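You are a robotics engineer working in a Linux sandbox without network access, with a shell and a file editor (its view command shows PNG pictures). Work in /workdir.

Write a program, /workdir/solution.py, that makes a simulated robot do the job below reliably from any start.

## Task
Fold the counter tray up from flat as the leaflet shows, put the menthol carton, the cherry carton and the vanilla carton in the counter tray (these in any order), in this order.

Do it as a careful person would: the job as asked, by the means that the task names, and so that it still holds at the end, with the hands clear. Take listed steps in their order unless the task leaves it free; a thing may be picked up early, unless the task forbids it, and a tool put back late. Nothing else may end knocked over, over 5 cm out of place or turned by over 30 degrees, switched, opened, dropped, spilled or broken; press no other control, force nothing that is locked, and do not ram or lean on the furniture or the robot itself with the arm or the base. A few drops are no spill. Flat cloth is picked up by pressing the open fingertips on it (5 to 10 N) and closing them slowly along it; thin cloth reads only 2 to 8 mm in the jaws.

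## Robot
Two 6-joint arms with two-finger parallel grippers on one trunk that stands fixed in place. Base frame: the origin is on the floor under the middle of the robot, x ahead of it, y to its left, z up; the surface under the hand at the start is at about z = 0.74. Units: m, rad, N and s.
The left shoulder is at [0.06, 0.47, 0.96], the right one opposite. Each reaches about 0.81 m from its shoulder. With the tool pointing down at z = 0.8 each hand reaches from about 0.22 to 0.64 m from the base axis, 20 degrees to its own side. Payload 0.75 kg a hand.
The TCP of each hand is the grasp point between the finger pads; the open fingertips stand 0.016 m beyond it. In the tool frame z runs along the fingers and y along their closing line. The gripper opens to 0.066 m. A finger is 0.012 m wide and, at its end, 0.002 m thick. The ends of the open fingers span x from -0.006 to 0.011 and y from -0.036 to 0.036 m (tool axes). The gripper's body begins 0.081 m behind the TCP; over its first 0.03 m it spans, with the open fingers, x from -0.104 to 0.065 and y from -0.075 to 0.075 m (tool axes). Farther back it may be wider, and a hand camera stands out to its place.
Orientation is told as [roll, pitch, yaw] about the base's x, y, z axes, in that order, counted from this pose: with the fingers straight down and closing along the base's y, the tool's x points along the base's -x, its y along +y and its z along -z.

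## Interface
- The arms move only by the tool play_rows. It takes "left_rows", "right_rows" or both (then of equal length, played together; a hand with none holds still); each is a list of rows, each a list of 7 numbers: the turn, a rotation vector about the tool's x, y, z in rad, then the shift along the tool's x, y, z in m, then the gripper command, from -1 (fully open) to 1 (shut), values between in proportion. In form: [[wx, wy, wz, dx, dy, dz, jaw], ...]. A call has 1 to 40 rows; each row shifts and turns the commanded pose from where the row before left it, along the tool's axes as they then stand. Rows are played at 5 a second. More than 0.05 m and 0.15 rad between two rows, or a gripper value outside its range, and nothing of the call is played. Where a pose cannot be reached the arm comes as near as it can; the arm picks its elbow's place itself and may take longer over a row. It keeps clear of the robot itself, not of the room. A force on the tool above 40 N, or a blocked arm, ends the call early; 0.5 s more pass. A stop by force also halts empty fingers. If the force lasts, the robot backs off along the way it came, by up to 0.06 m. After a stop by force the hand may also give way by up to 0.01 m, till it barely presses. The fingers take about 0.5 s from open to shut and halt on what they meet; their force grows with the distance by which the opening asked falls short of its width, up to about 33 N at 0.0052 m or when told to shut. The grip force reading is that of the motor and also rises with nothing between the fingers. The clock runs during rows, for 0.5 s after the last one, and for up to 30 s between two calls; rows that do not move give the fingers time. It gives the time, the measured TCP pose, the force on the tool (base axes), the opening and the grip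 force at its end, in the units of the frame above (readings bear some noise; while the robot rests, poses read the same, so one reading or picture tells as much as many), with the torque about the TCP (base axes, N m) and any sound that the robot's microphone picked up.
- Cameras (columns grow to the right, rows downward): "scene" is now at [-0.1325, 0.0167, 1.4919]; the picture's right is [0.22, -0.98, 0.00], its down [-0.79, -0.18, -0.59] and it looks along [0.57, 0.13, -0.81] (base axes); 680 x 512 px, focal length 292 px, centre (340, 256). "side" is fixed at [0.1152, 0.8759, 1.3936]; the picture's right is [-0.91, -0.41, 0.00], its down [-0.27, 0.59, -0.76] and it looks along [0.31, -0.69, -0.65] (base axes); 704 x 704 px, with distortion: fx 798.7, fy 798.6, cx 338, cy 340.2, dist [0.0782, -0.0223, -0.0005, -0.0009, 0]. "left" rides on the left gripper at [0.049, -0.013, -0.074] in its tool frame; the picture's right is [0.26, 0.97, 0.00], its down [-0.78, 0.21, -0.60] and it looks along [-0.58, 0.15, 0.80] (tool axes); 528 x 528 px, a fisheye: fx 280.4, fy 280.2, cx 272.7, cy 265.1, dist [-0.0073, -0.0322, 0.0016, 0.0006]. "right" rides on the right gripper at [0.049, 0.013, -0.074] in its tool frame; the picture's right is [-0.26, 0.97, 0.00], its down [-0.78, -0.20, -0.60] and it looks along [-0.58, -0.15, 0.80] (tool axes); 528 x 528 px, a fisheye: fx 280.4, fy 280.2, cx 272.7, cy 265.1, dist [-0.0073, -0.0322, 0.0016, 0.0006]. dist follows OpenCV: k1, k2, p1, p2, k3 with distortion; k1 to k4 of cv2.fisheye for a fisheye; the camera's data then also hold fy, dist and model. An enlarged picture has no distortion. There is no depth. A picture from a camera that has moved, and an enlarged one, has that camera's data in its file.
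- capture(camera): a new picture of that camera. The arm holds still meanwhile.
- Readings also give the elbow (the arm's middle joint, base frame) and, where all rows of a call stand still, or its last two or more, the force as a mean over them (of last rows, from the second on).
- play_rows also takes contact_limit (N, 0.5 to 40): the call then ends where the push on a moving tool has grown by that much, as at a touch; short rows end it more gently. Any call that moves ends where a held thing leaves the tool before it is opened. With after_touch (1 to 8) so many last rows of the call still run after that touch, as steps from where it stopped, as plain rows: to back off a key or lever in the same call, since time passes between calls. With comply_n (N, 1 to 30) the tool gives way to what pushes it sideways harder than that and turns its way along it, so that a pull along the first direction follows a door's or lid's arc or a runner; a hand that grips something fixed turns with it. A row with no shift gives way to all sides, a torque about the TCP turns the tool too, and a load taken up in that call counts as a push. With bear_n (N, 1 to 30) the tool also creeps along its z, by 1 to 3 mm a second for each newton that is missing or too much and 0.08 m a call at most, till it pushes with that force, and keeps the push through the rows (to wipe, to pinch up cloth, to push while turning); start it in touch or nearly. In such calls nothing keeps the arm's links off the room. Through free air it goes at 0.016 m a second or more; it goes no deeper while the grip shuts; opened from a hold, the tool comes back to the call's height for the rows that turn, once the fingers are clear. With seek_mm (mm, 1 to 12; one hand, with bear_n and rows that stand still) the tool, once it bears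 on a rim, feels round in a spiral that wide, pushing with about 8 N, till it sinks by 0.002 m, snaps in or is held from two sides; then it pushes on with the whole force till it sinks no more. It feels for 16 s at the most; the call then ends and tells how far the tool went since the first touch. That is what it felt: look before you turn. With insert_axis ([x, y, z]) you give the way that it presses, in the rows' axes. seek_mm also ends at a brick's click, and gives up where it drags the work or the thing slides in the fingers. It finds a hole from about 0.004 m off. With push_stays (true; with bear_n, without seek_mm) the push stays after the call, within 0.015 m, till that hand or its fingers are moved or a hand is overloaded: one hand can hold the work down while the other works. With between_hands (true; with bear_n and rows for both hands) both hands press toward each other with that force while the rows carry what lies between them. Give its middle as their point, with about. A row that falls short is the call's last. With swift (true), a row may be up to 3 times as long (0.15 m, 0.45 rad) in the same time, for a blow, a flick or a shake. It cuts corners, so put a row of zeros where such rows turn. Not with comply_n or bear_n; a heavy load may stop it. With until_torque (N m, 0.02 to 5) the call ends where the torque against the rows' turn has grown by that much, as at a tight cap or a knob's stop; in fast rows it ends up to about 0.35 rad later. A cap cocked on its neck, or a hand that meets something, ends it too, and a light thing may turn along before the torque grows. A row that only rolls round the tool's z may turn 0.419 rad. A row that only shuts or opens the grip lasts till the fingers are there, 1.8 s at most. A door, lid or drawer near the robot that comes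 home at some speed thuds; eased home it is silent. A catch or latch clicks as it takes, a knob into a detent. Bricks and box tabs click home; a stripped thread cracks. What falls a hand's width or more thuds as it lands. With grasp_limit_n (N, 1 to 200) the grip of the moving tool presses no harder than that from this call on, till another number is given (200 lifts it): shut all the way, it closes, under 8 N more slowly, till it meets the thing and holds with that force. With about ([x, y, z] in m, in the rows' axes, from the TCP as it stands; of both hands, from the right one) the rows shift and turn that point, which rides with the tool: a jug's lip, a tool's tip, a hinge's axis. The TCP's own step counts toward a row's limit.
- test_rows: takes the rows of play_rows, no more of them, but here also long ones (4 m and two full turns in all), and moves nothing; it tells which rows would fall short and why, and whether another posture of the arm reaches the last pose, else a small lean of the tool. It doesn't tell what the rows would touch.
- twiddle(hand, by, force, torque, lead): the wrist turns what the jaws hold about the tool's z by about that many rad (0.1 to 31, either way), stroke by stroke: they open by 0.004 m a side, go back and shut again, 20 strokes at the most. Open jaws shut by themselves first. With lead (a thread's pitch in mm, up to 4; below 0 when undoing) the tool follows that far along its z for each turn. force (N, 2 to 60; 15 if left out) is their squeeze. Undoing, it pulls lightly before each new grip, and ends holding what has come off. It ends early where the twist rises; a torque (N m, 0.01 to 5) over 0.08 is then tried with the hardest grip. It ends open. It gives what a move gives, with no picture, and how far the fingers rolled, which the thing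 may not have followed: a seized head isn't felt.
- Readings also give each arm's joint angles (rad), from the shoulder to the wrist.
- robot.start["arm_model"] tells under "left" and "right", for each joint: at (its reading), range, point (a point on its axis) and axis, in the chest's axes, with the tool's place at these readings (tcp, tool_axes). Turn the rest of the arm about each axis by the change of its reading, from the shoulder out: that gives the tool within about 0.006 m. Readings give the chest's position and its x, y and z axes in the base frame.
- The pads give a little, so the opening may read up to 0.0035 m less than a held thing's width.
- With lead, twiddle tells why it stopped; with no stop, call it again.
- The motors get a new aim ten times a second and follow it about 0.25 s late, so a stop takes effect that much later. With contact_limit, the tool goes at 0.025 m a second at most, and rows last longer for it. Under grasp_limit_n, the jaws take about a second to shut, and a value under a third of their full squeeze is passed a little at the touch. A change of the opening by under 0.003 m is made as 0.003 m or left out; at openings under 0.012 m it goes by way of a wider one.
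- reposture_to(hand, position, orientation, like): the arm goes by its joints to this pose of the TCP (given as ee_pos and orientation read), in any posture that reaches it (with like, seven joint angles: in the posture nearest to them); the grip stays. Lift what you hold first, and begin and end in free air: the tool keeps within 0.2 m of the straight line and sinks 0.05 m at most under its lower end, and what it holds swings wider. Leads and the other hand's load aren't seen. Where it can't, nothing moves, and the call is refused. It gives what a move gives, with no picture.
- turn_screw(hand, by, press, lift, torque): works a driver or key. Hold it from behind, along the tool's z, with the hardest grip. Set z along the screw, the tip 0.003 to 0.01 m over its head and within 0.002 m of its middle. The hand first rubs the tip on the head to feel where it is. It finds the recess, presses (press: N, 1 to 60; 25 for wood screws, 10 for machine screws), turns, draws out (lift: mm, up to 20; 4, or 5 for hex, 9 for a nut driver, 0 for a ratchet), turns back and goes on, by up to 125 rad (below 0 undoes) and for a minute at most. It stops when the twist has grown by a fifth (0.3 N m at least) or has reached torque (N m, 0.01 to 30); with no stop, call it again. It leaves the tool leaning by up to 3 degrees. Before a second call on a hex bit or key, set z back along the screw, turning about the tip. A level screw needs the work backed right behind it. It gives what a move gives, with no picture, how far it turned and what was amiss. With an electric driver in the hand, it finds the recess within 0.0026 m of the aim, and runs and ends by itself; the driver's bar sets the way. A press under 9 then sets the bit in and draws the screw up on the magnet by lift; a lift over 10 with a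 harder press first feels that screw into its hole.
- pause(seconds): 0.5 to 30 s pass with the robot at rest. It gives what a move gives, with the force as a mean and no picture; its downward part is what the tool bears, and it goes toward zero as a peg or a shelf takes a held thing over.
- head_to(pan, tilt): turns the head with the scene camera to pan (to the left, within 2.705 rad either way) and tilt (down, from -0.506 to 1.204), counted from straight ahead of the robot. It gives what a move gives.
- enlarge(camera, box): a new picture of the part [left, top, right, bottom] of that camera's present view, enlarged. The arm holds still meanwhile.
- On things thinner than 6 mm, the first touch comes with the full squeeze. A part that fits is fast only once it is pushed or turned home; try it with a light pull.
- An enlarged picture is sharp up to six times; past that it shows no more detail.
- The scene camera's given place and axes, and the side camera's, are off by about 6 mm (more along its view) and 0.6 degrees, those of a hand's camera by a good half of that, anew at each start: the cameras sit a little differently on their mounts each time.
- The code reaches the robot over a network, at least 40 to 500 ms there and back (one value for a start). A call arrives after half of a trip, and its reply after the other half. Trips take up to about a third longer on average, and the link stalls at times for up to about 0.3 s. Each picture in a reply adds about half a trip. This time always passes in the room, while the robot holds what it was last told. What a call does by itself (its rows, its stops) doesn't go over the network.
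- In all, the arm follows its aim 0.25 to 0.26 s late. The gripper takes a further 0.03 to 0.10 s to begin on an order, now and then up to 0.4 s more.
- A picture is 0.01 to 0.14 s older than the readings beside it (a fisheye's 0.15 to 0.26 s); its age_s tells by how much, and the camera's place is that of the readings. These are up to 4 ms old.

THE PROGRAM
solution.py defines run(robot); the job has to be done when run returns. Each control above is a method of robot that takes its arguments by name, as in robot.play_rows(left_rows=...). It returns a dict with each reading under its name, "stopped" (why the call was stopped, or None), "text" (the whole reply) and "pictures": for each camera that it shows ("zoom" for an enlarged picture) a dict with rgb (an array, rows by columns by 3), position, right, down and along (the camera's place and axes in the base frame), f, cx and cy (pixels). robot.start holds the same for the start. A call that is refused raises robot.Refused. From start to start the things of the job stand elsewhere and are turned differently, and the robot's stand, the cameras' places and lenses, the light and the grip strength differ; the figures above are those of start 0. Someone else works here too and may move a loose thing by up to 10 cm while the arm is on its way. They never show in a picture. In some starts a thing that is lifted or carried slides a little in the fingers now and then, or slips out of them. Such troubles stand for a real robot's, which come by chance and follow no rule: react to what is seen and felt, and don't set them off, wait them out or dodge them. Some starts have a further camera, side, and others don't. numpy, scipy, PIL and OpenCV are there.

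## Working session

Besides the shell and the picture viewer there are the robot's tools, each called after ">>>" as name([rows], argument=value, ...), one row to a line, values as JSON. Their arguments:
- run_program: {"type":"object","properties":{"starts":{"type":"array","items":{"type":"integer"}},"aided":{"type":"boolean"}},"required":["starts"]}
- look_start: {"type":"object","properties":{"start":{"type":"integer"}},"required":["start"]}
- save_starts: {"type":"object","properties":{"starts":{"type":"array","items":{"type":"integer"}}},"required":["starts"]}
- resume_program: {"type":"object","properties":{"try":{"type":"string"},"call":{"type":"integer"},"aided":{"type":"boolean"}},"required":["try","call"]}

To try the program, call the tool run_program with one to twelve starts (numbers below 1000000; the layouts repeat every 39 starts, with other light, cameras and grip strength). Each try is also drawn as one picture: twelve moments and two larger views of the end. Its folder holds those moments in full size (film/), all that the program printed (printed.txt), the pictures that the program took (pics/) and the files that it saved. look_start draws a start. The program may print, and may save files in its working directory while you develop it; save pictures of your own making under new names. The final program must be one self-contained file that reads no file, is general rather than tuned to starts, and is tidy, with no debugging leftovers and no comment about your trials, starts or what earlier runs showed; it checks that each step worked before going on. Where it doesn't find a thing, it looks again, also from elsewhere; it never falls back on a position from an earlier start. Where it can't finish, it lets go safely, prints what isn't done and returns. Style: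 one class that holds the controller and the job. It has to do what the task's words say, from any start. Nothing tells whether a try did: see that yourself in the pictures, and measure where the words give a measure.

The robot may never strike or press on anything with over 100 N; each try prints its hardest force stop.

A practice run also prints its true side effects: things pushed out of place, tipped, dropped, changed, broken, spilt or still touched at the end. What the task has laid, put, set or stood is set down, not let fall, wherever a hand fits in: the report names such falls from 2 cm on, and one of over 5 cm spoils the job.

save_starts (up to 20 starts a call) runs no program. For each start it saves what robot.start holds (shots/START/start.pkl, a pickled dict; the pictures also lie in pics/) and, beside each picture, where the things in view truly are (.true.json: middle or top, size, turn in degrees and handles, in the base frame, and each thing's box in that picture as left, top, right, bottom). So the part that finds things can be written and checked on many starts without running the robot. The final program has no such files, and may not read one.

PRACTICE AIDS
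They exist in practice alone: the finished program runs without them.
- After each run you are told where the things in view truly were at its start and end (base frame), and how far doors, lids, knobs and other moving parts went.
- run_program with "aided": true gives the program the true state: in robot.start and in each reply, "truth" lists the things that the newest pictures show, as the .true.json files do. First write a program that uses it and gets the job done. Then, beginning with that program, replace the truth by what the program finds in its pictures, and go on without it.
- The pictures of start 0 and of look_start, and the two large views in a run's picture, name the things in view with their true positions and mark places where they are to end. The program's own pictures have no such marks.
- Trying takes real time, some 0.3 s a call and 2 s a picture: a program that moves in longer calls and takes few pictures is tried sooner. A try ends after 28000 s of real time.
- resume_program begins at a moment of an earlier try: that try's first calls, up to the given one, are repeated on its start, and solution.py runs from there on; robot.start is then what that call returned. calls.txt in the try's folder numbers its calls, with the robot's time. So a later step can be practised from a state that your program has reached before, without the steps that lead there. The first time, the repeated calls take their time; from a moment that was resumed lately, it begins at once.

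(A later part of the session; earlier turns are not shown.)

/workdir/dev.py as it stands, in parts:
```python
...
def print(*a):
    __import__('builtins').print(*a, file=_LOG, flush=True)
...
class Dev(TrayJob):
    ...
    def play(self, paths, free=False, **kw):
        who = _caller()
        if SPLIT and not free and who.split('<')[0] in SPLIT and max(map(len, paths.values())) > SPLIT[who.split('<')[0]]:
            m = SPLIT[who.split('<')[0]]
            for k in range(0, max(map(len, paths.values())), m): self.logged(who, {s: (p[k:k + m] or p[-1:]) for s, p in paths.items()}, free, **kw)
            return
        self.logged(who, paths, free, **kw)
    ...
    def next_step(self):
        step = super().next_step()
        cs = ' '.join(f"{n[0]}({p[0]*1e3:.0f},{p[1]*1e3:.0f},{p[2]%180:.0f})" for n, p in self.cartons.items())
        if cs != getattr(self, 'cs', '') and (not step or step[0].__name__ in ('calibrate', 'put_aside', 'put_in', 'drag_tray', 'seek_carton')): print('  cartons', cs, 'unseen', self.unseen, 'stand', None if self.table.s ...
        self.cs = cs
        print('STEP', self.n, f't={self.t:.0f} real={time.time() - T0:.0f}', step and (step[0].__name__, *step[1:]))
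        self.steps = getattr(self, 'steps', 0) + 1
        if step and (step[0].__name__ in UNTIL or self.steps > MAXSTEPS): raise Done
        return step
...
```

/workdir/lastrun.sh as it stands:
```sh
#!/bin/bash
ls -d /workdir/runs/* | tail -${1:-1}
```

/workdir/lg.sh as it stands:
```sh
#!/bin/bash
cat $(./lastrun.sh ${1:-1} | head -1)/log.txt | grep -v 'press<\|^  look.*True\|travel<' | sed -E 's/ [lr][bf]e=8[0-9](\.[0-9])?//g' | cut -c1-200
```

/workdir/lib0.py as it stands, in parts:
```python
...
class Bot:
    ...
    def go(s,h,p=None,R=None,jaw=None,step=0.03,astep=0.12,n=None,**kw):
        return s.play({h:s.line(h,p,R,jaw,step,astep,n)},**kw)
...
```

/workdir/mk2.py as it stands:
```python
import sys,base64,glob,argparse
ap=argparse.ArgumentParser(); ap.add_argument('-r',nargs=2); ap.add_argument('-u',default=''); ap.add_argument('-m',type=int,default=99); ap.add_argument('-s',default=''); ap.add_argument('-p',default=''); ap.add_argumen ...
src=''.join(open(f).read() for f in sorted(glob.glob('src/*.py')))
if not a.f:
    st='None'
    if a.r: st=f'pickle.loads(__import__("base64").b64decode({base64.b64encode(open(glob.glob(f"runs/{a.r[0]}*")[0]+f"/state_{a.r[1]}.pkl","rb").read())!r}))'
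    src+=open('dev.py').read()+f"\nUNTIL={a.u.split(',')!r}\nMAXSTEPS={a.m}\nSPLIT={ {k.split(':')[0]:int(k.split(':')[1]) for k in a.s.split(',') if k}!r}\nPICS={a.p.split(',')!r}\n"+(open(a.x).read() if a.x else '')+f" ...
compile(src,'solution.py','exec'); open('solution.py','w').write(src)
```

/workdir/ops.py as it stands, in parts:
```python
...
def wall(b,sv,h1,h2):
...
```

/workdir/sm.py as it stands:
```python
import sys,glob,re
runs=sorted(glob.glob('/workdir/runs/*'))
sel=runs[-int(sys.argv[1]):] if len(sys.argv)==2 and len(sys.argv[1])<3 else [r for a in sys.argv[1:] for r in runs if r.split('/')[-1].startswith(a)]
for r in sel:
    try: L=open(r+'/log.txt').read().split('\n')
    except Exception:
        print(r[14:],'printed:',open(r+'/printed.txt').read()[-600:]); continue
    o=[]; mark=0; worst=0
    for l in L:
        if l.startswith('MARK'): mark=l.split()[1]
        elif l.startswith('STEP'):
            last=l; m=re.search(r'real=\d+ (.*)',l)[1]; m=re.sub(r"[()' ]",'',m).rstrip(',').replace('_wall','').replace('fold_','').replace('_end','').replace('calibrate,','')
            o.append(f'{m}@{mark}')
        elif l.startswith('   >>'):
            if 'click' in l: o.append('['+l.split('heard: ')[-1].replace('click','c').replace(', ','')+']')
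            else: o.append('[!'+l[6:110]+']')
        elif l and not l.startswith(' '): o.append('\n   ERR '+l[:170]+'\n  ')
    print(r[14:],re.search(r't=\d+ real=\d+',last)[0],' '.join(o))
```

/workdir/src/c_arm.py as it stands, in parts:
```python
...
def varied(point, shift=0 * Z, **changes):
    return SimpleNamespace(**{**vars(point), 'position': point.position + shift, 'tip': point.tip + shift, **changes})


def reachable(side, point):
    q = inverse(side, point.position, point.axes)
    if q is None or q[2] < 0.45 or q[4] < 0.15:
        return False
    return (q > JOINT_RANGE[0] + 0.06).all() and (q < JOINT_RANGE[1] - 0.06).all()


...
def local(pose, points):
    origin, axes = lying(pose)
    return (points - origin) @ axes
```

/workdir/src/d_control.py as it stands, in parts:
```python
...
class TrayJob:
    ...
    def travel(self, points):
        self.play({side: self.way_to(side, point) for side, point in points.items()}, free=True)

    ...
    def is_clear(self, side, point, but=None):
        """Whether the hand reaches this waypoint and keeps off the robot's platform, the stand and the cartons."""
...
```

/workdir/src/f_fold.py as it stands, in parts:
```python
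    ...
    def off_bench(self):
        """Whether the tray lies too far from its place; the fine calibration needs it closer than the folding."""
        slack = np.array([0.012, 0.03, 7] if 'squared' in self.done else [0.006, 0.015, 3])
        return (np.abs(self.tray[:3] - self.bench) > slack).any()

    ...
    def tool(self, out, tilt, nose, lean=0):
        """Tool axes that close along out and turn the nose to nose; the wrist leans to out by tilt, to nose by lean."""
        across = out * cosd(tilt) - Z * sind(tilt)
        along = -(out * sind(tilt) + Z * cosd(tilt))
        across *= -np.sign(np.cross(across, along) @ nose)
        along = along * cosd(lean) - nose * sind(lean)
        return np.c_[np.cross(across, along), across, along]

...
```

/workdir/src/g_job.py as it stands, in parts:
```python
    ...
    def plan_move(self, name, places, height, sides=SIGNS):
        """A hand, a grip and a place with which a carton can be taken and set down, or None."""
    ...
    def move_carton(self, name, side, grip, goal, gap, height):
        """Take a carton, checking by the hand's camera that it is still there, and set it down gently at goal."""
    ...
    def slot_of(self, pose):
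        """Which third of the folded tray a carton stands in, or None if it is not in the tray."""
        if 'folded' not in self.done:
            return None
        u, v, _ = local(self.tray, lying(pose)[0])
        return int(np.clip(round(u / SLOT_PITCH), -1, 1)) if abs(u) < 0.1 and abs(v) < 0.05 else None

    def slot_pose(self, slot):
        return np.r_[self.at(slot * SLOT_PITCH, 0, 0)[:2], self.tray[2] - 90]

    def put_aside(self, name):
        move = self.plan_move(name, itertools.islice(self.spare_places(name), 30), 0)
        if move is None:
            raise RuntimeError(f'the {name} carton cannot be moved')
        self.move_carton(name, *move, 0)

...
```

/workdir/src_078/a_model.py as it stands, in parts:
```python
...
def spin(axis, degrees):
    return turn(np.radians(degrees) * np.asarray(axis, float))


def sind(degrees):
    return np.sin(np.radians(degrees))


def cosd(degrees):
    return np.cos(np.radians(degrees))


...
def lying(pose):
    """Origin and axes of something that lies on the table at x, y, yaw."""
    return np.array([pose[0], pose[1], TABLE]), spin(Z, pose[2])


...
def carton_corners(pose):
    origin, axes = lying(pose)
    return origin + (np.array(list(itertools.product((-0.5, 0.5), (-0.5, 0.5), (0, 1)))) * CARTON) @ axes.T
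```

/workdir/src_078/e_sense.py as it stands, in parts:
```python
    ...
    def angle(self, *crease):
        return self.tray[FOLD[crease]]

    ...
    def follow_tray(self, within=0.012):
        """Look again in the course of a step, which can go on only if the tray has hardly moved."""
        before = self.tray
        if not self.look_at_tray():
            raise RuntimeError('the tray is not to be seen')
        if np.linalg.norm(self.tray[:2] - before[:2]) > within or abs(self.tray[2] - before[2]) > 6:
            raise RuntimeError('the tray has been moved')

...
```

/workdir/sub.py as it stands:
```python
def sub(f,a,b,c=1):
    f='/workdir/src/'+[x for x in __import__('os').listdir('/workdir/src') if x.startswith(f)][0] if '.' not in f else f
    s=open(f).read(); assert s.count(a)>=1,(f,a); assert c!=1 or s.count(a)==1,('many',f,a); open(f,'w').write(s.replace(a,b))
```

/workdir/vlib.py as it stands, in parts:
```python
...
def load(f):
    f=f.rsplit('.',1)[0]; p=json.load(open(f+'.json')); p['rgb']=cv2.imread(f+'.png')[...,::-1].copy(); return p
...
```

```bash
cd /workdir; ./lg.sh | cut -c1-190 | grep -v '^MARK'
```

```text
 LOOK 379 True (385.0,-13.9,86.7) bw=87.8 fw=88.7 row=35.6 rwt=2.9 riw=2.9 | true (378,-19,87,t0) bw=88 fw=89 low=38
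STEP 379 t=854 real=6 ('roll_end', 1)
  388 go<roll_end l@[208,0,50] e[ 0.   1.2 -0.5] F[-6,3,3] g60 
  389 roll_end<attempt l@[175,0,74] e[ 1.  -0.  -0.1] F[-2,1,-5] g60 (377,-20,87,t0) bw=88 fw=88 liw=2 low=55 lwt=2
  390 roll_end<attempt l@[142,0,91] e[ 0.2  1.9 -0.6] F[-6,5,2] g60 (377,-20,87,t0) bw=88 fw=88 liw=3 low=72 lwt=4
  391 roll_end<attempt l@[112,0,94] e[-1.3 -1.3  0.6] F[-7,7,2] g60 (377,-20,87,t0) bw=88 fw=88 lbe=90 lfe=90 liw=5 low=90 lwt=7
  392 roll_end<attempt l@[94,0,87] e[ 0.1 -0.2  0.7] F[-7,8,4] g60 (377,-20,87,t0) bw=88 fw=88 lbe=90 lfe=90 liw=13 low=90 lwt=26
  393 roll_end<attempt l@[81,0,71] e[ 0.3 -0.4  0.9] F[-7,6,5] g60 (377,-20,87,t0) bw=88 fw=88 lbe=90 lfe=90 liw=13 low=90 lwt=55
  394 roll_end<attempt l@[75,0,50] e[0.6 1.1 0.6] F[-6,5,4] g60 (377,-20,87,t0) bw=88 fw=88 lbe=90 lfe=90 liw=11 low=90 lwt=89
  395 roll_end<attempt l@[77,0,32] e[ 1.9 -0.2  2.8] F[-7,6,5] g60 (377,-20,87,t0) bw=88 fw=88 lbe=90 lfe=90 liw=25 low=90 lwt=100
  396 roll_end<attempt l@[84,0,19] e[2.2 0.3 1.7] F[-7,6,5] g60 (377,-20,87,t0) bw=88 fw=88 lbe=90 lfe=90 liw=47 low=90 lwt=100
  397 roll_end<attempt l@[92,0,13] e[ 2.  -1.4  4. ] F[7,-11,-1] g60 (377,-20,87,t0) bw=88 fw=88 lbe=90 lfe=90 liw=58 low=90 lwt=99
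  398 roll_end<attempt l@[94,0,15] e[ 2.  -2.3  2.4] F[-4,-2,3] g61 r@[-15,-1,5] e[-0.5 -1.  -0.3] F[3,8,22] g0 (377,-20,87,t0) bw=88 fw=88 lbe=90 lfe=90 liw=59 low=90 lwt=99
  399 roll_end<attempt l@[96,0,16] e[ 2.  -2.7  1.5] F[-4,-6,-2] g62 r@[-15,-1,5] e[-0.6 -1.  -0.2] F[4,15,23] g0 (377,-20,87,t0) bw=88 fw=88 liw=62 low=89 lwt=98
  400 roll_end<attempt l@[99,0,17] e[ 2.  -2.2  1.2] F[-4,-8,-1] g62 r@[-15,-1,5] e[-0.6 -1.2 -0.2] F[5,17,24] g0 (377,-20,87,t0) bw=88 fw=88 liw=74 low=89 lwt=89
  401 roll_end<attempt l@[101,0,18] e[2.4 0.9 0.7] F[-4,-8,-2] g62 r@[-15,-1,5] e[-0.6 -1.3 -0.2] F[4,20,25] g0 (377,-20,87,t0) bw=88 fw=88 lbe=90 lfe=90 liw=97 low=89 lwt=74
  402 roll_end<attempt l@[103,0,19] e[ 3.   2.4 -0.4] F[-2,-11,0] g62 r@[-15,-1,5] e[-0.5 -1.4 -0. ] F[6,20,26] g0 (377,-20,87,t0) bw=88 fw=88 lbe=90 lfe=90 liw=107 low=90 lwt=70
  403 roll_end<attempt l@[105,0,21] e[ 2.9  2.9 -1.4] F[6,-24,-17] g63 r@[-15,-1,5] e[-0.6 -1.4  0.1] F[4,20,26] g0 (377,-20,87,t0) bw=87 fw=88 lbe=90 lfe=90 liw=109 low=90 lwt=71
  404 roll_end<attempt l@[107,0,22] e[ 2.2  1.  -2.6] F[9,-28,-16] g63 r@[-15,-1,5] e[-0.9 -1.3  0.1] F[2,18,26] g0 (376,-20,87,t0) bw=87 fw=88 lbe=90 lfe=90 liw=110 low=90 lwt=70
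  405 roll_end<attempt l@[110,0,23] e[ 1.2 -1.  -3.9] F[9,-30,-17] g63 r@[-15,-1,5] e[-1.3 -1.1  0.1] F[2,19,26] g0 (376,-20,87,t0) bw=87 fw=88 lbe=90 lfe=90 liw=111 low=90 lwt=69
  406 roll_end<attempt l@[108,-2,18] e[-0.4 -0.4  1.1] F[-2,-8,7] g61 r@[-15,-1,5] e[-1.3 -0.9 -0.1] F[-5,0,23] g0 (376,-19,87,t0) bw=87 fw=88 lbe=90 lfe=90 liw=107 low=90 lwt=73
  407 roll_end<attempt l@[108,-2,15] e[ 0.7 -1.4  1.1] F[-8,2,3] g60 r@[-15,-1,5] e[-1.2 -0.9 -0.2] F[-1,0,23] g0 (376,-19,87,t0) bw=87 fw=88 lbe=90 lfe=90 liw=100 low=90 lwt=80
  408 roll_end<attempt l@[108,-2,15] e[ 2.8 -3.1  3.7] F[6,-6,-4] g60 r@[-15,-1,5] e[-1.2 -0.7 -0.2] F[-3,-4,26] g0 (376,-19,87,t0) bw=87 fw=88 lbe=90 lfe=90 liw=99 low=90 lwt=80
  409 roll_end<attempt l@[98,-2,15] e[ 0.5  0.  -0.1] F[-8,8,1] g60 r@[-15,-1,5] e[-1.2 -0.7 -0.3] F[-3,-5,27] g0 (376,-19,87,t0) bw=87 fw=88 lbe=90 lfe=90 liw=99 low=90 lwt=80
  410 lift<roll_end l@[98,-2,97] e[ 1.1 -1.2  1. ] F[0,1,-5] g60 r@[-15,-1,87] e[-1.9  1.5 -1.7] F[-1,0,-4] g0 (376,-19,87,t0) bw=87 fw=88 lbe=90 lfe=90 liw=99 low=90 lwt=80
 LOOK 415 True (383.4,-13.6,87.2) bw=86.7 fw=88.3 row=88.8 rwt=91.2 riw=78.4 | true (376,-19,87,t0) bw=87 fw=88 lbe=90 lfe=90 liw=99 low=90 lwt=80
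STEP 415 t=921 real=40 ('seat_end', 1)
   >> heard: click, click
  422 lift<seat_end l@[111,0,110] e[ 0.3  0.1 -0.4] F[-1,1,-5] g20 (376,-18,87,t0) bw=88 fw=88 lbe=90 lfe=90 liw=90 low=89 lwt=89
 LOOK 427 True (383.4,-13.1,87.3) bw=87.2 fw=89.0 row=88.6 rwt=91.0 riw=78.3 | true (376,-18,87,t0) bw=88 fw=88 lbe=90 lfe=90 liw=90 low=89 lwt=89
STEP 427 t=949 real=52 ('raise_end', -1)
  430 go<grip_wall l@[30,64,22] e[-0.   2.2 -1.5] F[-5,6,4] g45 
  431 grip_wall<raise_end l@[30,64,20] e[ 1.8  1.  -1.3] F[-2,3,2] g2 (378,-18,87,t1) bw=88 fw=88 lbe=90 lfe=90 liw=90 low=89 lwt=89
  433 raise_end<attempt l@[30,54,52] e[ 0.2  1.1 -1.4] F[-7,8,0] g2 (381,-19,87,t14) bw=88 fw=88 lbe=90 lfe=90 liw=90 low=89 lwt=89
  435 go<raise_end r@[-240,15,6] e[-0.3 -0.5  0. ] F[-4,-2,4] g40 
  436 go<raise_end r@[-219,15,6] e[-0.5 -1.4 -1.1] F[-6,-5,5] g40 
  437 raise_end<attempt r@[-215,15,14] e[0.  1.  0.4] F[0,-2,-7] g40 l@[30,64,20] e[ 0.9  3.  -1.4] F[3,-2,14] g2 (379,-16,88,t2) bw=88 fw=89 lbe=90 lfe=90 liw=90 low=89 lwt=89 riw=4 row=9 r
  438 raise_end<attempt r@[-197,8,46] e[-0.6  4.3 -0.3] F[1,1,3] g39 (381,-15,89,t2) bw=88 fw=89 lbe=90 lfe=90 liw=90 low=89 lwt=89 row=38
  439 go<raise_end r@[-246,7,95] e[ 0.7  1.8 -0.2] F[6,4,-5] g39 
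  440 release_wall<raise_end l@[30,63,20] e[ 0.7  2.3 -0.9] F[-2,3,-4] g44 (378,-17,88,t0) bw=88 fw=89 lbe=90 lfe=90 liw=90 low=90 lwt=89 row=38
  441 lift<release_wall l@[30,63,102] e[ 1.9  1.2 -0.6] F[0,1,-5] g44 (378,-17,88,t0) bw=88 fw=89 lbe=90 lfe=90 liw=90 low=90 lwt=89 row=38
 LOOK 446 True (385.7,-11.7,87.5) bw=88.4 fw=89.1 row=88.9 rwt=91.1 riw=78.4 low=36.8 | true (378,-17,88,t0) bw=88 fw=89 lbe=90 lfe=90 liw=90 low=90 lwt=89 row=38
STEP 446 t=993 real=77 ('roll_end', -1)
  455 go<roll_end r@[-208,0,50] e[0.4 0.4 2.1] F[-6,-2,9] g59 
  456 roll_end<attempt r@[-175,0,74] e[-1.2 -0.9 -1.3] F[-1,0,-6] g60 (379,-17,88,t0) bw=88 fw=89 lbe=90 lfe=90 liw=90 low=89 lwt=89 riw=2 row=54 rwt=2
  457 roll_end<attempt r@[-142,0,91] e[ 0.1 -1.7 -3.3] F[-5,-4,2] g59 (379,-17,88,t0) bw=88 fw=89 lbe=90 lfe=90 liw=90 low=89 lwt=89 riw=3 row=71 rwt=4
  458 roll_end<attempt r@[-112,0,94] e[-1.1  0.5 -2.3] F[-5,-5,2] g59 (379,-17,88,t0) bw=88 fw=89 lbe=90 lfe=90 liw=90 low=89 lwt=89 rbe=90 rfe=90 riw=4 row=90 rwt=6
  459 roll_end<attempt r@[-94,0,87] e[-0.8 -0.6 -2.2] F[-6,-8,4] g59 (379,-17,88,t0) bw=88 fw=89 lbe=90 lfe=90 liw=90 low=89 lwt=89 rbe=90 rfe=90 riw=13 row=90 rwt=27
  460 roll_end<attempt r@[-81,0,71] e[-0.9 -1.1 -1.7] F[-6,-6,5] g60 (379,-17,88,t0) bw=88 fw=89 lbe=90 lfe=90 liw=90 low=89 lwt=89 rbe=90 rfe=90 riw=13 row=90 rwt=58
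  461 roll_end<attempt r@[-75,0,50] e[-0.4 -1.7 -1.9] F[-5,-6,4] g60 (379,-17,88,t0) bw=88 fw=89 lbe=90 lfe=90 liw=90 low=89 lwt=89 rbe=90 rfe=90 riw=11 row=90 rwt=93
  462 roll_end<attempt r@[-77,0,32] e[ 0.3 -1.9  0.1] F[-6,-4,5] g60 (379,-17,88,t0) bw=88 fw=89 lbe=90 lfe=90 liw=90 low=89 lwt=89 rbe=90 rfe=90 riw=28 row=90 rwt=100
  463 roll_end<attempt r@[-84,0,19] e[ 0.9 -1.6  0.3] F[-5,-5,5] g60 (379,-17,88,t0) bw=88 fw=89 lbe=90 lfe=90 liw=90 low=89 lwt=89 rbe=90 rfe=90 riw=48 row=90 rwt=100
  464 roll_end<attempt r@[-92,0,13] e[1.1 1.1 1.9] F[5,9,-1] g60 (379,-17,88,t0) bw=88 fw=89 lbe=90 lfe=90 liw=90 low=89 lwt=89 rbe=90 rfe=90 riw=57 row=90 rwt=100
  465 roll_end<attempt r@[-94,0,15] e[1.  1.  1.3] F[-4,0,3] g60 l@[15,-1,7] e[ 0.2  0.7 -0.5] F[2,-12,20] g0 (379,-17,88,t0) bw=88 fw=89 lbe=90 lfe=90 liw=90 low=89 lwt=89 rbe=90 rfe=90 riw
  466 roll_end<attempt r@[-96,0,16] e[ 0.8  2.3 -0.2] F[-1,8,-1] g62 l@[15,-1,7] e[-0.1  1.6 -0.8] F[-4,-9,21] g0 (378,-17,88,t0) bw=88 fw=89 lbe=90 lfe=90 liw=90 low=89 lwt=89 rbe=90 rfe=90
  467 roll_end<attempt r@[-99,0,17] e[ 0.6  1.2 -0.4] F[-1,9,0] g62 l@[15,-1,7] e[ 0.   1.7 -0.9] F[3,-19,24] g0 (378,-17,88,t0) bw=88 fw=89 lbe=90 lfe=90 liw=90 low=89 lwt=89 rfe=90 riw=78 
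  468 roll_end<attempt r@[-101,0,18] e[ 1.1 -1.3 -0.9] F[-2,12,3] g62 l@[15,-1,7] e[ 0.2  2.1 -0.8] F[3,-19,22] g0 (378,-17,88,t0) bw=88 fw=89 lbe=90 lfe=90 liw=90 low=89 lwt=89 rbe=90 rfe=9
  469 roll_end<attempt r@[-103,0,19] e[ 1.1 -2.9 -1.9] F[-2,8,2] g61 l@[15,-1,7] e[ 0.3  2.3 -0.9] F[2,-18,23] g0 (378,-17,88,t0) bw=88 fw=89 lbe=90 lfe=90 liw=90 low=89 lwt=89 rbe=90 rfe=90
  470 roll_end<attempt r@[-105,0,21] e[ 1.  -2.9 -3.3] F[7,25,-14] g62 l@[15,-1,7] e[ 0.2  2.2 -0.8] F[2,-18,24] g0 (378,-17,88,t0) bw=88 fw=89 lbe=90 lfe=90 liw=90 low=89 lwt=89 rbe=90 rfe=
  471 roll_end<attempt r@[-107,0,22] e[ 1.2 -0.9 -4.4] F[7,27,-17] g62 l@[15,-1,7] e[ 0.1  2.1 -0.7] F[2,-18,23] g0 (378,-17,88,t0) bw=88 fw=89 lbe=90 lfe=90 liw=90 low=89 lwt=89 rbe=90 rfe=
  472 roll_end<attempt r@[-110,0,23] e[ 0.5  0.7 -5.4] F[6,27,-18] g63 l@[15,-1,7] e[ 0.   2.1 -0.7] F[1,-18,23] g0 (378,-17,87,t0) bw=88 fw=89 lbe=90 lfe=90 liw=90 low=89 lwt=89 rbe=90 rfe=
  473 roll_end<attempt r@[-109,-1,16] e[ 0.4 -0.6  0.9] F[-3,7,8] g61 l@[15,-1,7] e[ 0.1  1.7 -0.7] F[-10,6,22] g0 (378,-18,87,t0) bw=88 fw=89 lbe=90 lfe=90 liw=90 low=89 lwt=89 rbe=90 rfe=9
   >> heard: click, click
  474 roll_end<attempt r@[-109,-1,13] e[ 1.3 -0.8 -2.1] F[0,4,2] g61 l@[15,-1,7] e[ 0.   1.4 -0.7] F[-9,8,23] g0 (378,-19,87,t0) bw=89 fw=89 lbe=90 lfe=90 liw=90 low=90 lwt=89 rbe=90 rfe=90 
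  475 roll_end<attempt r@[-109,-1,13] e[ 1.5 -0.1 -1.3] F[0,-1,-5] g60 l@[15,-1,7] e[ 0.   1.4 -0.8] F[1,2,26] g0 (378,-19,87,t0) bw=89 fw=89 lbe=90 lfe=90 liw=90 low=90 lwt=89 rbe=90 rfe=90
  476 roll_end<attempt r@[-99,-1,13] e[ 0.9 -1.4 -2.4] F[-6,-6,3] g60 l@[15,-1,7] e[ 0.   1.4 -0.8] F[1,3,26] g0 (378,-19,87,t0) bw=89 fw=89 lbe=90 lfe=90 liw=90 low=90 lwt=89 rbe=90 rfe=90 
  477 lift<roll_end l@[15,-1,89] e[ 1.1 -1.6  0.4] F[-1,1,-5] g0 r@[-99,-1,95] e[ 0.1  0.7 -1.5] F[0,1,-4] g60 (379,-20,87,t0) bw=89 fw=89 lbe=90 lfe=90 liw=90 low=90 lwt=89 rbe=90 rfe=90 ri
 LOOK 482 True (386.2,-14.3,87.2) bw=88.5 fw=90.3 row=89.3 rwt=95.6 riw=79.8 low=89.8 lwt=90.7 liw=78.0 | true (379,-20,87,t0) bw=89 fw=89 lbe=90 lfe=90 liw=90 low=90 lwt=89 rbe=90 rfe=90 ri
STEP 482 t=1062 real=113 ('seat_end', -1)
  489 lift<seat_end r@[-112,1,109] e[-0.2  0.5 -0. ] F[0,0,-6] g20 (378,-21,87,t0) bw=89 fw=89 lbe=90 lfe=90 liw=90 low=90 lwt=89 rbe=90 rfe=90 riw=90 row=90 rwt=89
 LOOK 494 True (385.8,-16.0,87.1) bw=88.5 fw=90.4 row=88.9 rwt=97.1 riw=80.0 low=90.1 lwt=92.1 liw=78.3 | true (378,-21,87,t0) bw=89 fw=89 lbe=90 lfe=90 liw=90 low=90 lwt=89 rbe=90 rfe=90 ri
  cartons m(515,368,169) c(412,-331,0) v(294,-328,1) unseen [] stand [ 63.8 -18.   68.2  22.8] bench [390.   0.  90.]
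STEP 494 t=1090 real=125 ('put_in', 'menthol')
```

```bash
cd /workdir
cat > ed2.py <<'EOF'
from sub import sub
sub('f_', "for k in range(1, 9)], 3)", "for k in range(1, 8)], 3)")
sub('c_', '''def local(pose, points):
    origin, axes = lying(pose)
    return (points - origin) @ axes
''', '''def local(pose, points):
    origin, axes = lying(pose)
    return (points - origin) @ axes


def carried(point, first, last):
    """The waypoint that keeps its place on a thing which goes from one pose on the table to another."""
    origin, axes = lying(last)
    position, tip = origin + local(first, np.array([point.position, point.tip])) @ axes.T
    return varied(point, position=position, tip=tip, axes=spin(Z, last[2] - first[2]) @ point.axes)
''')
sub('f_', '''    def grip_wall(self, side, sv):
        """Take a long wall between the fingers; gives the waypoint for a fold of the wall and a tilt of the tray."""
        def point(fold, force=0., tilt=0., gap=SHUT):
            reach = self.way(0, sv * (2 * FLOOR_V + 0.0185 * cosd(fold)), CARD / 2 + 0.0185 * sind(fold))
            tip = self.at(0.03 * side, -sv * FLOOR_V, 0) + spin(self.way(sv, 0), tilt) @ reach
            return aim(tip, self.tool(self.way(0, sv), 90 - fold - tilt, self.way(-side, 0), -20), gap, force=-force * Z)

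        fold = min(self.angle('wall', sv), 86)
        self.travel({side: varied(point(fold, gap=0.045), self.way(0, 0.006 * sv, 0.06))})
        self.follow_tray()
        self.go(side, varied(point(fold, gap=0.045), 0.002 * Z))
        self.play({side: [point(fold, gap=gap) for gap in (0.035, 0.025, 0.015, 0.005, SHUT, SHUT, SHUT)]})
        self.arms[side].grips = 'card'
        return point

    def release_wall(self, side, point, sv):
        fold = UPRIGHT + 1 + self.wall_bias[sv]
        self.play({side: [point(fold - short, 5) for short in (4, 2, 0, 0)]
                   + [point(fold, 2, 0, gap) for gap in (0.004, 0.01, 0.02, 0.03, 0.045)]})
''', '''    def astride(self, side, sv, fold=None, force=0., tilt=0., gap=SHUT):
        """A waypoint for fingers astride a long wall, at a fold of that wall and a tilt of the tray."""
        fold = min(self.angle('wall', sv), 86) if fold is None else fold
        reach = self.way(0, sv * (2 * FLOOR_V + 0.0185 * cosd(fold)), CARD / 2 + 0.0185 * sind(fold))
        tip = self.at(0.03 * side, -sv * FLOOR_V, 0) + spin(self.way(sv, 0), tilt) @ reach
        return aim(tip, self.tool(self.way(0, sv), 90 - fold - tilt, self.way(-side, 0), -20), gap, force=-force * Z)

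    def grip_wall(self, side, sv):
        self.travel({side: varied(self.astride(side, sv, gap=0.045), self.way(0, 0.006 * sv, 0.06))})
        self.follow_tray()
        self.go(side, varied(self.astride(side, sv, gap=0.045), 0.002 * Z))
        self.play({side: [self.astride(side, sv, gap=gap) for gap in (0.035, 0.025, 0.015, 0.005, SHUT, SHUT, SHUT)]})
        self.arms[side].grips = 'card'

    def release_wall(self, side, sv):
        fold = UPRIGHT + 1 + self.wall_bias[sv]
        self.play({side: [self.astride(side, sv, fold - short, 5) for short in (4, 2, 0, 0)]
                   + [self.astride(side, sv, fold, 2, 0, gap) for gap in (0.004, 0.01, 0.02, 0.03, 0.045)]})
''')
sub('f_', "        self.release_wall(side, self.grip_wall(side, sv), sv)\n", "        self.grip_wall(side, sv)\n        self.release_wall(side, sv)\n")
sub('f_', "        wall = self.grip_wall(-side, 1)\n", "        self.grip_wall(-side, 1)\n")
sub('f_', "[wall(86, 0, tilt) for tilt in", "[self.astride(-side, 1, 86, 0, tilt) for tilt in")
sub('f_', "-side: [wall(86, force, tilt) for force, tilt in ((0, 12), (0, 8), (0, 4), (2, 0), (8, 0), (13, 0))]})",
 "-side: [self.astride(-side, 1, 86, force, tilt)\n                           for force, tilt in ((0, 12), (0, 8), (0, 4), (2, 0), (8, 0), (13, 0))]})")
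sub('f_', "self.release_wall(-side, wall, 1)", "self.release_wall(-side, 1)")
sub('f_', '''    def drag_tray(self):
''', '''    def move_tray(self):
        """Bring the tray to the bench by a raised wall if a hand can take one, else under the fingertips."""
        for sv, side in itertools.product(SIGNS, sorted(SIGNS, key=lambda side: -side * self.tray[1])):
            point = self.astride(side, sv, gap=0.045)
            if (self.angle('wall', sv) > 55 and not 15 < self.angle('outer', side) < 80
                    and all(self.is_clear(side, varied(point, z * Z)) for z in (0, 0.07))
                    and reachable(side, carried(point, self.tray, self.bench))):
                return self.pull_tray(side, sv)
        return self.drag_tray()

    def pull_tray(self, side, sv):
        self.grip_wall(side, sv)
        poses = np.linspace(self.tray[:3], self.bench, 12)
        self.play({side: [carried(self.astride(side, sv), self.tray, pose) for pose in poses]})
        self.tray[:3] = self.bench
        self.release_wall(side, sv)

    def drag_tray(self):
''')
sub('g_', "                return self.drag_tray,\n", "                return self.move_tray,\n")
sub('g_', '''    def slot_pose(self, slot):
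        return np.r_[self.at(slot * SLOT_PITCH, 0, 0)[:2], self.tray[2] - 90]
''', '''    def slot_poses(self, slots):
        """Places for a carton in these thirds of the tray: their middles, then a little to either side."""
        return [np.r_[self.at(slot * SLOT_PITCH + shift, 0, 0)[:2], self.tray[2] - 90]
                for slot in slots for shift in ((0, 0.002, -0.002, 0.004, -0.004) if slot == 0 else (0, -0.002 * slot))]

    def misfit(self, name):
        """How far the corners of a carton in the tray stand out of their place along the tray."""
        pose = self.cartons[name]
        return np.abs(local(self.tray, carton_corners(pose))[:, 0] - self.slot_of(pose) * SLOT_PITCH).max() - CARTON[1] / 2
''')
sub('g_', '''        move = self.plan_move(name, [self.slot_pose(slot) for slot in free], CARD)
        if move is None and 0 in taken:
            name, move = taken[0], self.plan_move(taken[0], [self.slot_pose(slot) for slot in free], CARD)
        if move is None:
            return self.drag_tray() if self.off_bench() and self.tries[self.put_in, name] % 2 else self.put_aside(name)
        return self.move_carton(name, *move, CARD)
''', '''        taken.pop(None, None)
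        moves = [(name, free)] + [(key, [slot]) for slot, key in taken.items() if self.misfit(key) > 0.005]
        for key, slots in moves + [(key, free) for slot, key in taken.items() if slot == 0]:
            move = self.plan_move(key, self.slot_poses(slots), CARD)
            if move is not None:
                return self.move_carton(key, *move, CARD)
        return self.move_tray() if self.off_bench() and self.tries[self.put_in, name] % 2 else self.put_aside(name)
''')
sub('g_', "def plan_move(self, name, places, height, sides=SIGNS):", "def plan_move(self, name, places, height):")
sub('g_', "sorted(sides, key=lambda side: -side * pose[1])", "sorted(SIGNS, key=lambda side: -side * pose[1])")
EOF
python3 ed2.py; sed -i "s/'drag_tray', 'seek_carton'/'move_tray', 'seek_carton'/" dev.py; python3 mk2.py; python3 sm.py 078; python3 - <<'EOF'
import pickle
P=pickle.load(open('/workdir/poses.pkl','rb'))
print(type(P))
EOF
cat lay.py | head -30
```

```text
078_start0 t=9 real=7 rough,4@4 
   ERR Traceback (most recent call last):
   
   ERR TypeError: unsupported operand type(s) for -: 'NoneType' and 'float'
  
078_start24 t=1462 real=706 rough,4@4 put_aside,cherry@25 put_aside,vanilla@41 drag_tray@57 drag_tray@71 squared,9@85 crack@121 raise_near@139 scoop,-1@159 crease,-1@175 crease,-1@198 crease,1@216 crease,1@238 ear,1,1@256 ear,1,-1@278 ear,-1,1@300 ear,-1,-1@322 raise,1@344 set,-1@363 roll,1@374 seat,1@393 seat,1@406 raise,-1@419 roll,-1@438 seat,-1@456 seat,-1@469 roll,1@482 [!stopped in row 18 (left hand): the force on the tool passed its limit at 40 N (the readings are from aft] 
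   ERR roll_end: the move was stopped (stopped in row 18 (left hand): the force on the tool passed its limit at 40 N (the readings are from after the stop); the commanded pose i
   roll,1@499 [!stopped in row 18 (left hand): the force on the tool passed its limit at 40 N (the readings are from aft] 
   ERR roll_end: the move was stopped (stopped in row 18 (left hand): the force on the tool passed its limit at 40 N (the readings are from after the stop); the commanded pose i
   roll,1@516 [!stopped in row 18 (left hand): the force on the tool passed its limit at 40 N (the readings are from aft] 
   ERR roll_end: the move was stopped (stopped in row 18 (left hand): the force on the tool passed its limit at 40 N (the readings are from after the stop); the commanded pose i
   roll,1@534 [!stopped in row 18 (left hand): the force on the tool passed its limit at 40 N (the readings are from aft] 
   ERR roll_end: the move was stopped (stopped in row 18 (left hand): the force on the tool passed its limit at 40 N (the readings are from after the stop); the commanded pose i
   drag_tray@551 drag_tray@563 drag_tray@575 drag_tray@588 drag_tray@601 drag_tray@614 drag_tray@627 
   ERR Not done: folding the tray, putting in the menthol carton, putting in the cherry carton, putting in the vanilla carton
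  
078_start26 t=1490 real=704 rough,4@4 put_aside,vanilla@25 drag_tray@41 squared,9@54 crack@91 scoop,-1@110 [!stopped in row 9 (right hand): the force on the tool passed its limit at 40 N (the readings are from aft] 
   ERR scoop_wall: the move was stopped (stopped in row 9 (right hand): the force on the tool passed its limit at 40 N (the readings are from after the stop); the commanded pose
   raise_near@127 scoop,-1@148 crease,-1@164 crease,-1@187 crease,-1@205 drag_tray@223 crease,1@236 crease,1@259 crease,1@278 ear,1,1@297 ear,1,-1@319 drag_tray@342 ear,-1,1@355 ear,-1,-1@377 raise,1@399 set,-1@418 roll,1@429 seat,1@447 seat,1@459 raise,-1@472 roll,-1@491 seat,-1@509 [cc] put_in,menthol@521 put_in,cherry@539 
   ERR put_in: the tray has been moved
   put_in,vanilla@555 put_in,vanilla@571 put_in,vanilla@587 put_in,vanilla@603 put_in,vanilla@619 put_in,vanilla@635 put_in,vanilla@651 put_in,vanilla@667 
   ERR put_in: the vanilla carton is not where it was
   put_in,vanilla@675 
   ERR Not done: putting in the vanilla carton
  
<class 'dict'>
import pickle,cv2,numpy as np
exec(open('lib0.py').read()); exec(open('vis0.py').read())
tiles=[]
for s in range(39):
    d=pickle.load(open(f'shots/{s}/start.pkl','rb')); pic=d['pictures']['scene']; c,Rc=cam_of(pic)
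    k=200; X,Y=np.meshgrid(0.9-np.arange(int(0.8*k))/k,0.6-np.arange(int(1.2*k))/k,indexing='ij')
    P=np.c_[X.ravel(),Y.ravel(),np.full(X.size,0.74)]; uv=proj(pic,(P-c)@Rc).reshape(*X.shape,2).astype('f4')
    im=cv2.remap(pic['rgb'][...,::-1].copy(),uv[...,0],uv[...,1],cv2.INTER_LINEAR)
    for x in (0.2,0.3,0.4,0.5,0.6): cv2.line(im,(0,int((0.9-x)*k)),(8 if x!=0.5 else 16,int((0.9-x)*k)),(0,0,255),1); cv2.line(im,(117,int((0.9-x)*k)),(123,int((0.9-x)*k)),(0,0,255),1)
    cv2.putText(im,str(s),(2,14),0,0.5,(0,255,255),1); tiles.append(im)
tiles.append(tiles[0]*0); tiles+= [tiles[0]*0]*2
cv2.imwrite('v/a.png',np.vstack([np.hstack(tiles[i:i+6]) for i in range(0,42,6)]))
```

```bash
cd /workdir; cat > ed3.py <<'EOF'
from sub import sub
sub('g_', '''        if self.angle('wall', 1) < 12 and self.angle('wall', -1) < 4:
            return self.crack,
        if self.angle('wall', 1) < 12:
            return self.raise_near_wall,
''', '''        if self.angle('wall', 1) < 12 or not self.tries[self.raise_near_wall,]:
            return (self.crack,) if self.angle('wall', -1) < 4 else (self.raise_near_wall,)
''')
EOF
python3 ed3.py; python3 mk2.py; nproc
```

```text
2
```

>>> run_program(starts=[0,1,14,32,5,17,19,31,11,25,13,26], aided=true)

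```text
start 0: the program ran to its end; ended at 1195 s after 584 calls; force stops 0; side effects: none; picture: runs/080_start0/film.png
truly, at the start (base frame, m): counter tray middle [0.502, 0.354, 0.741], turned -79.0 degrees; menthol carton middle [0.437, 0.057, 0.762], turned 22.0 degrees; counter tray inside top [0.506, 0.355, 0.743], turned -79.0 degrees; cherry carton middle [0.304, -0.304, 0.762], turned -1.0 degrees; vanilla carton middle [0.449, -0.108, 0.762], turned 39.0 degrees; counter tray right front ear middle [0.444, 0.2, 0.741], turned to 0.0 degrees (shut 90.0, open 0.0); counter tray front wall middle [0.416, 0.337, 0.741], turned to 0.0 degrees (shut 90.0, open 0.0); counter tray right outer wall middle [0.53, 0.214, 0.741], turned to 0.0 degrees (shut 90.0, open 0.0); counter tray right wall top middle [0.536, 0.185, 0.741], turned to 0.0 degrees (shut 90.0, open 0.0); counter tray right inner wall middle [0.542, 0.156, 0.741], turned to 0.0 degrees (shut 90.0, open 0.0); counter tray left front ear middle [0.39, 0.474, 0.741], turned to 0.0 degrees (shut 90.0, open 0.0); counter tray right back ear middle [0.615, 0.234, 0.741], turned to 0.0 degrees (shut 90.0, open 0.0); counter tray back wall middle [0.589, 0.371, 0.741], turned to 0.0 degrees (shut 90.0, open 0.0); counter tray left outer wall middle [0.474, 0.494, 0.741], turned to 0.0 degrees (shut 90.0, open 0.0)
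truly, at the end (base frame, m): counter tray middle [0.386, -0.012, 0.741], turned -86.0 degrees; menthol carton middle [0.391, -0.078, 0.765], turned -177.0 degrees; counter tray inside top [0.39, -0.011, 0.743], turned -86.0 degrees; cherry carton middle [0.386, -0.011, 0.765], turned 4.0 degrees; vanilla carton middle [0.386, 0.052, 0.765], turned -177.0 degrees; counter tray right wall top middle [0.393, -0.124, 0.794], turned to 91.9 degrees (shut 90.0, open 0.0); counter tray right outer wall middle [0.393, -0.128, 0.768], turned to 89.5 degrees (shut 90.0, open 0.0); counter tray right front ear middle [0.358, -0.126, 0.767], turned to 89.5 degrees (shut 90.0, open 0.0); counter tray right inner wall middle [0.393, -0.12, 0.768], turned to 87.4 degrees (shut 90.0, open 0.0); counter tray right back ear middle [0.427, -0.122, 0.767], turned to 89.5 degrees (shut 90.0, open 0.0); counter tray left wall top middle [0.378, 0.101, 0.794], turned to 91.4 degrees (shut 90.0, open 0.0); counter tray left outer wall middle [0.378, 0.104, 0.768], turned to 89.5 degrees (shut 90.0, open 0.0); counter tray left back ear middle [0.413, 0.103, 0.767], turned to 89.5 degrees (shut 90.0, open 0.0); counter tray left front ear middle [0.344, 0.098, 0.767], turned to 89.5 degrees (shut 90.0, open 0.0); counter tray left inner wall middle [0.379, 0.097, 0.768], turned to 87.8 degrees (shut 90.0, open 0.0)
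truly, parts that move: counter tray right front ear turns from 90 (shut) to 0 (open) degrees: 0 at the start, -65.8 to 165.4 on the way, 89.5 at the end; counter tray front wall turns from 90 (shut) to 0 (open) degrees: 0 at the start, 0 to 157.2 on the way, 89.3 at the end; counter tray right outer wall turns from 90 (shut) to 0 (open) degrees: 0 at the start, -1.4 to 90.4 on the way, 89.5 at the end; counter tray right wall top turns from 90 (shut) to 0 (open) degrees: 0 at the start, 0 to 99.5 on the way, 91.9 at the end; counter tray right inner wall turns from 90 (shut) to 0 (open) degrees: 0 at the start, 0 to 108.9 on the way, 87.4 at the end; counter tray left front ear turns from 90 (shut) to 0 (open) degrees: 0 at the start, -65.8 to 162.3 on the way, 89.5 at the end; counter tray right back ear turns from 90 (shut) to 0 (open) degrees: 0 at the start, -33.9 to 170.1 on the way, 89.5 at the end; counter tray back wall turns from 90 (shut) to 0 (open) degrees: 0 at the start, 0 to 148.5 on the way, 89.3 at the end

start 1: the program ran to its end; ended at 1543 s after 690 calls; force stops 1, the hardest at 40 N; side effects: none; picture: runs/080_start1/film.png
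truly, at the start (base frame, m): counter tray middle [0.277, 0.052, 0.741], turned -95.0 degrees; menthol carton middle [0.516, 0.354, 0.762], turned -119.0 degrees; counter tray inside top [0.281, 0.051, 0.743], turned -95.0 degrees; cherry carton middle [0.507, -0.03, 0.762], turned 69.0 degrees; vanilla carton middle [0.354, -0.364, 0.762], turned -63.0 degrees; counter tray left outer wall middle [0.291, 0.193, 0.741], turned to 0.0 degrees (shut 90.0, open 0.0); counter tray right outer wall middle [0.264, -0.09, 0.741], turned to 0.0 degrees (shut 90.0, open 0.0); counter tray left back ear middle [0.377, 0.182, 0.741], turned to 0.0 degrees (shut 90.0, open 0.0); counter tray left wall top middle [0.293, 0.223, 0.741], turned to 0.0 degrees (shut 90.0, open 0.0); counter tray right wall top middle [0.261, -0.12, 0.741], turned to 0.0 degrees (shut 90.0, open 0.0); counter tray right back ear middle [0.35, -0.096, 0.741], turned to 0.0 degrees (shut 90.0, open 0.0); counter tray right inner wall middle [0.258, -0.149, 0.741], turned to 0.0 degrees (shut 90.0, open 0.0); counter tray left inner wall middle [0.296, 0.252, 0.741], turned to 0.0 degrees (shut 90.0, open 0.0); counter tray back wall middle [0.365, 0.043, 0.741], turned to 0.0 degrees (shut 90.0, open 0.0); counter tray right front ear middle [0.178, -0.079, 0.741], turned to 0.0 degrees (shut 90.0, open 0.0); counter tray left front ear middle [0.204, 0.199, 0.741], turned to 0.0 degrees (shut 90.0, open 0.0)
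truly, at the end (base frame, m): counter tray middle [0.388, 0.001, 0.741], turned -89.0 degrees; menthol carton middle [0.388, 0.066, 0.765], turned -179.0 degrees; counter tray inside top [0.392, 0.002, 0.743], turned -89.0 degrees; cherry carton middle [0.391, -0.062, 0.765], turned -179.0 degrees; vanilla carton middle [0.391, 0.0, 0.765], turned -178.0 degrees; counter tray left wall top middle [0.386, 0.114, 0.794], turned to 90.7 degrees (shut 90.0, open 0.0); counter tray right wall top middle [0.391, -0.111, 0.794], turned to 91.6 degrees (shut 90.0, open 0.0); counter tray left outer wall middle [0.386, 0.117, 0.768], turned to 89.5 degrees (shut 90.0, open 0.0); counter tray right outer wall middle [0.391, -0.115, 0.768], turned to 89.5 degrees (shut 90.0, open 0.0); counter tray left front ear middle [0.351, 0.113, 0.767], turned to 89.5 degrees (shut 90.0, open 0.0); counter tray left inner wall middle [0.386, 0.11, 0.768], turned to 88.6 degrees (shut 90.0, open 0.0); counter tray left back ear middle [0.421, 0.115, 0.767], turned to 89.5 degrees (shut 90.0, open 0.0); counter tray right inner wall middle [0.391, -0.107, 0.768], turned to 87.7 degrees (shut 90.0, open 0.0); counter tray right back ear middle [0.425, -0.11, 0.767], turned to 89.5 degrees (shut 90.0, open 0.0)
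truly, parts that move: counter tray left outer wall turns from 90 (shut) to 0 (open) degrees: 0 at the start, -0.2 to 90.4 on the way, 89.5 at the end; counter tray right outer wall turns from 90 (shut) to 0 (open) degrees: 0 at the start, -3.6 to 90.4 on the way, 89.5 at the end; counter tray left back ear turns from 90 (shut) to 0 (open) degrees: 0 at the start, -49.8 to 170.9 on the way, 89.5 at the end; counter tray left wall top turns from 90 (shut) to 0 (open) degrees: 0 at the start, -0.9 to 99.5 on the way, 90.7 at the end; counter tray right wall top turns from 90 (shut) to 0 (open) degrees: 0 at the start, -0.2 to 99.5 on the way, 91.6 at the end; counter tray right back ear turns from 90 (shut) to 0 (open) degrees: 0 at the start, -49.8 to 166.6 on the way, 89.5 at the end; counter tray right inner wall turns from 90 (shut) to 0 (open) degrees: 0 at the start, -0.1 to 110.2 on the way, 87.7 at the end; counter tray left inner wall turns from 90 (shut) to 0 (open) degrees: 0 at the start, -0.5 to 109.6 on the way, 88.6 at the end

start 14: the program ran to its end; ended at 800 s after 376 calls; force stops 0; side effects: none; picture: runs/080_start14/film.png
truly, at the start (base frame, m): counter tray middle [0.291, -0.067, 0.741], turned -70.0 degrees; menthol carton middle [0.436, 0.209, 0.762], turned 9.0 degrees; counter tray inside top [0.295, -0.065, 0.743], turned -70.0 degrees; cherry carton middle [0.334, -0.387, 0.762], turned 48.0 degrees; vanilla carton middle [0.488, -0.312, 0.762], turned 163.0 degrees; counter tray left back ear middle [0.326, 0.094, 0.741], turned to 0.0 degrees (shut 90.0, open 0.0); counter tray back wall middle [0.374, -0.037, 0.741], turned to 0.0 degrees (shut 90.0, open 0.0); counter tray left outer wall middle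 [0.244, 0.068, 0.741], turned to 0.0 degrees (shut 90.0, open 0.0); counter tray left wall top middle [0.234, 0.096, 0.741], turned to 0.0 degrees (shut 90.0, open 0.0); counter tray right inner wall middle [0.359, -0.257, 0.741], turned to 0.0 degrees (shut 90.0, open 0.0); counter tray left inner wall middle [0.224, 0.124, 0.741], turned to 0.0 degrees (shut 90.0, open 0.0); counter tray right wall top middle [0.349, -0.229, 0.741], turned to 0.0 degrees (shut 90.0, open 0.0); counter tray left front ear middle [0.163, 0.036, 0.741], turned to 0.0 degrees (shut 90.0, open 0.0); counter tray front wall middle [0.208, -0.096, 0.741], turned to 0.0 degrees (shut 90.0, open 0.0); counter tray leaflet middle [0.629, 0.01, 0.873], turned -82.0 degrees; counter tray right back ear middle [0.42, -0.169, 0.741], turned to 0.0 degrees (shut 90.0, open 0.0)
truly, at the end (base frame, m): counter tray middle [0.373, -0.01, 0.741], turned -83.0 degrees; menthol carton middle [0.485, 0.267, 0.762], turned 0.0 degrees; counter tray inside top [0.377, -0.01, 0.743], turned -83.0 degrees; cherry carton middle [0.334, -0.387, 0.762], turned 48.0 degrees; vanilla carton middle [0.488, -0.312, 0.762], turned 163.0 degrees; counter tray right inner wall middle [0.399, -0.21, 0.742], turned to -0.0 degrees (shut 90.0, open 0.0); counter tray left inner wall middle [0.347, 0.19, 0.742], turned to -0.0 degrees (shut 90.0, open 0.0); counter tray right wall top middle [0.395, -0.181, 0.742], turned to 0.5 degrees (shut 90.0, open 0.0); counter tray right front ear middle [0.319, -0.158, 0.764], turned to -0.1 degrees (shut 90.0, open 0.0); counter tray left wall top middle [0.35, 0.16, 0.742], turned to 0.3 degrees (shut 90.0, open 0.0); counter tray right outer wall middle [0.391, -0.152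, 0.742], turned to 0.0 degrees (shut 90.0, open 0.0); counter tray left back ear middle [0.439, 0.139, 0.75], turned to 0.1 degrees (shut 90.0, open 0.0); counter tray left outer wall middle [0.354, 0.131, 0.742], turned to 0.1 degrees (shut 90.0, open 0.0); counter tray left front ear middle [0.283, 0.119, 0.764], turned to -0.1 degrees (shut 90.0, open 0.0); counter tray right back ear middle [0.475, -0.138, 0.75], turned to 0.1 degrees (shut 90.0, open 0.0)
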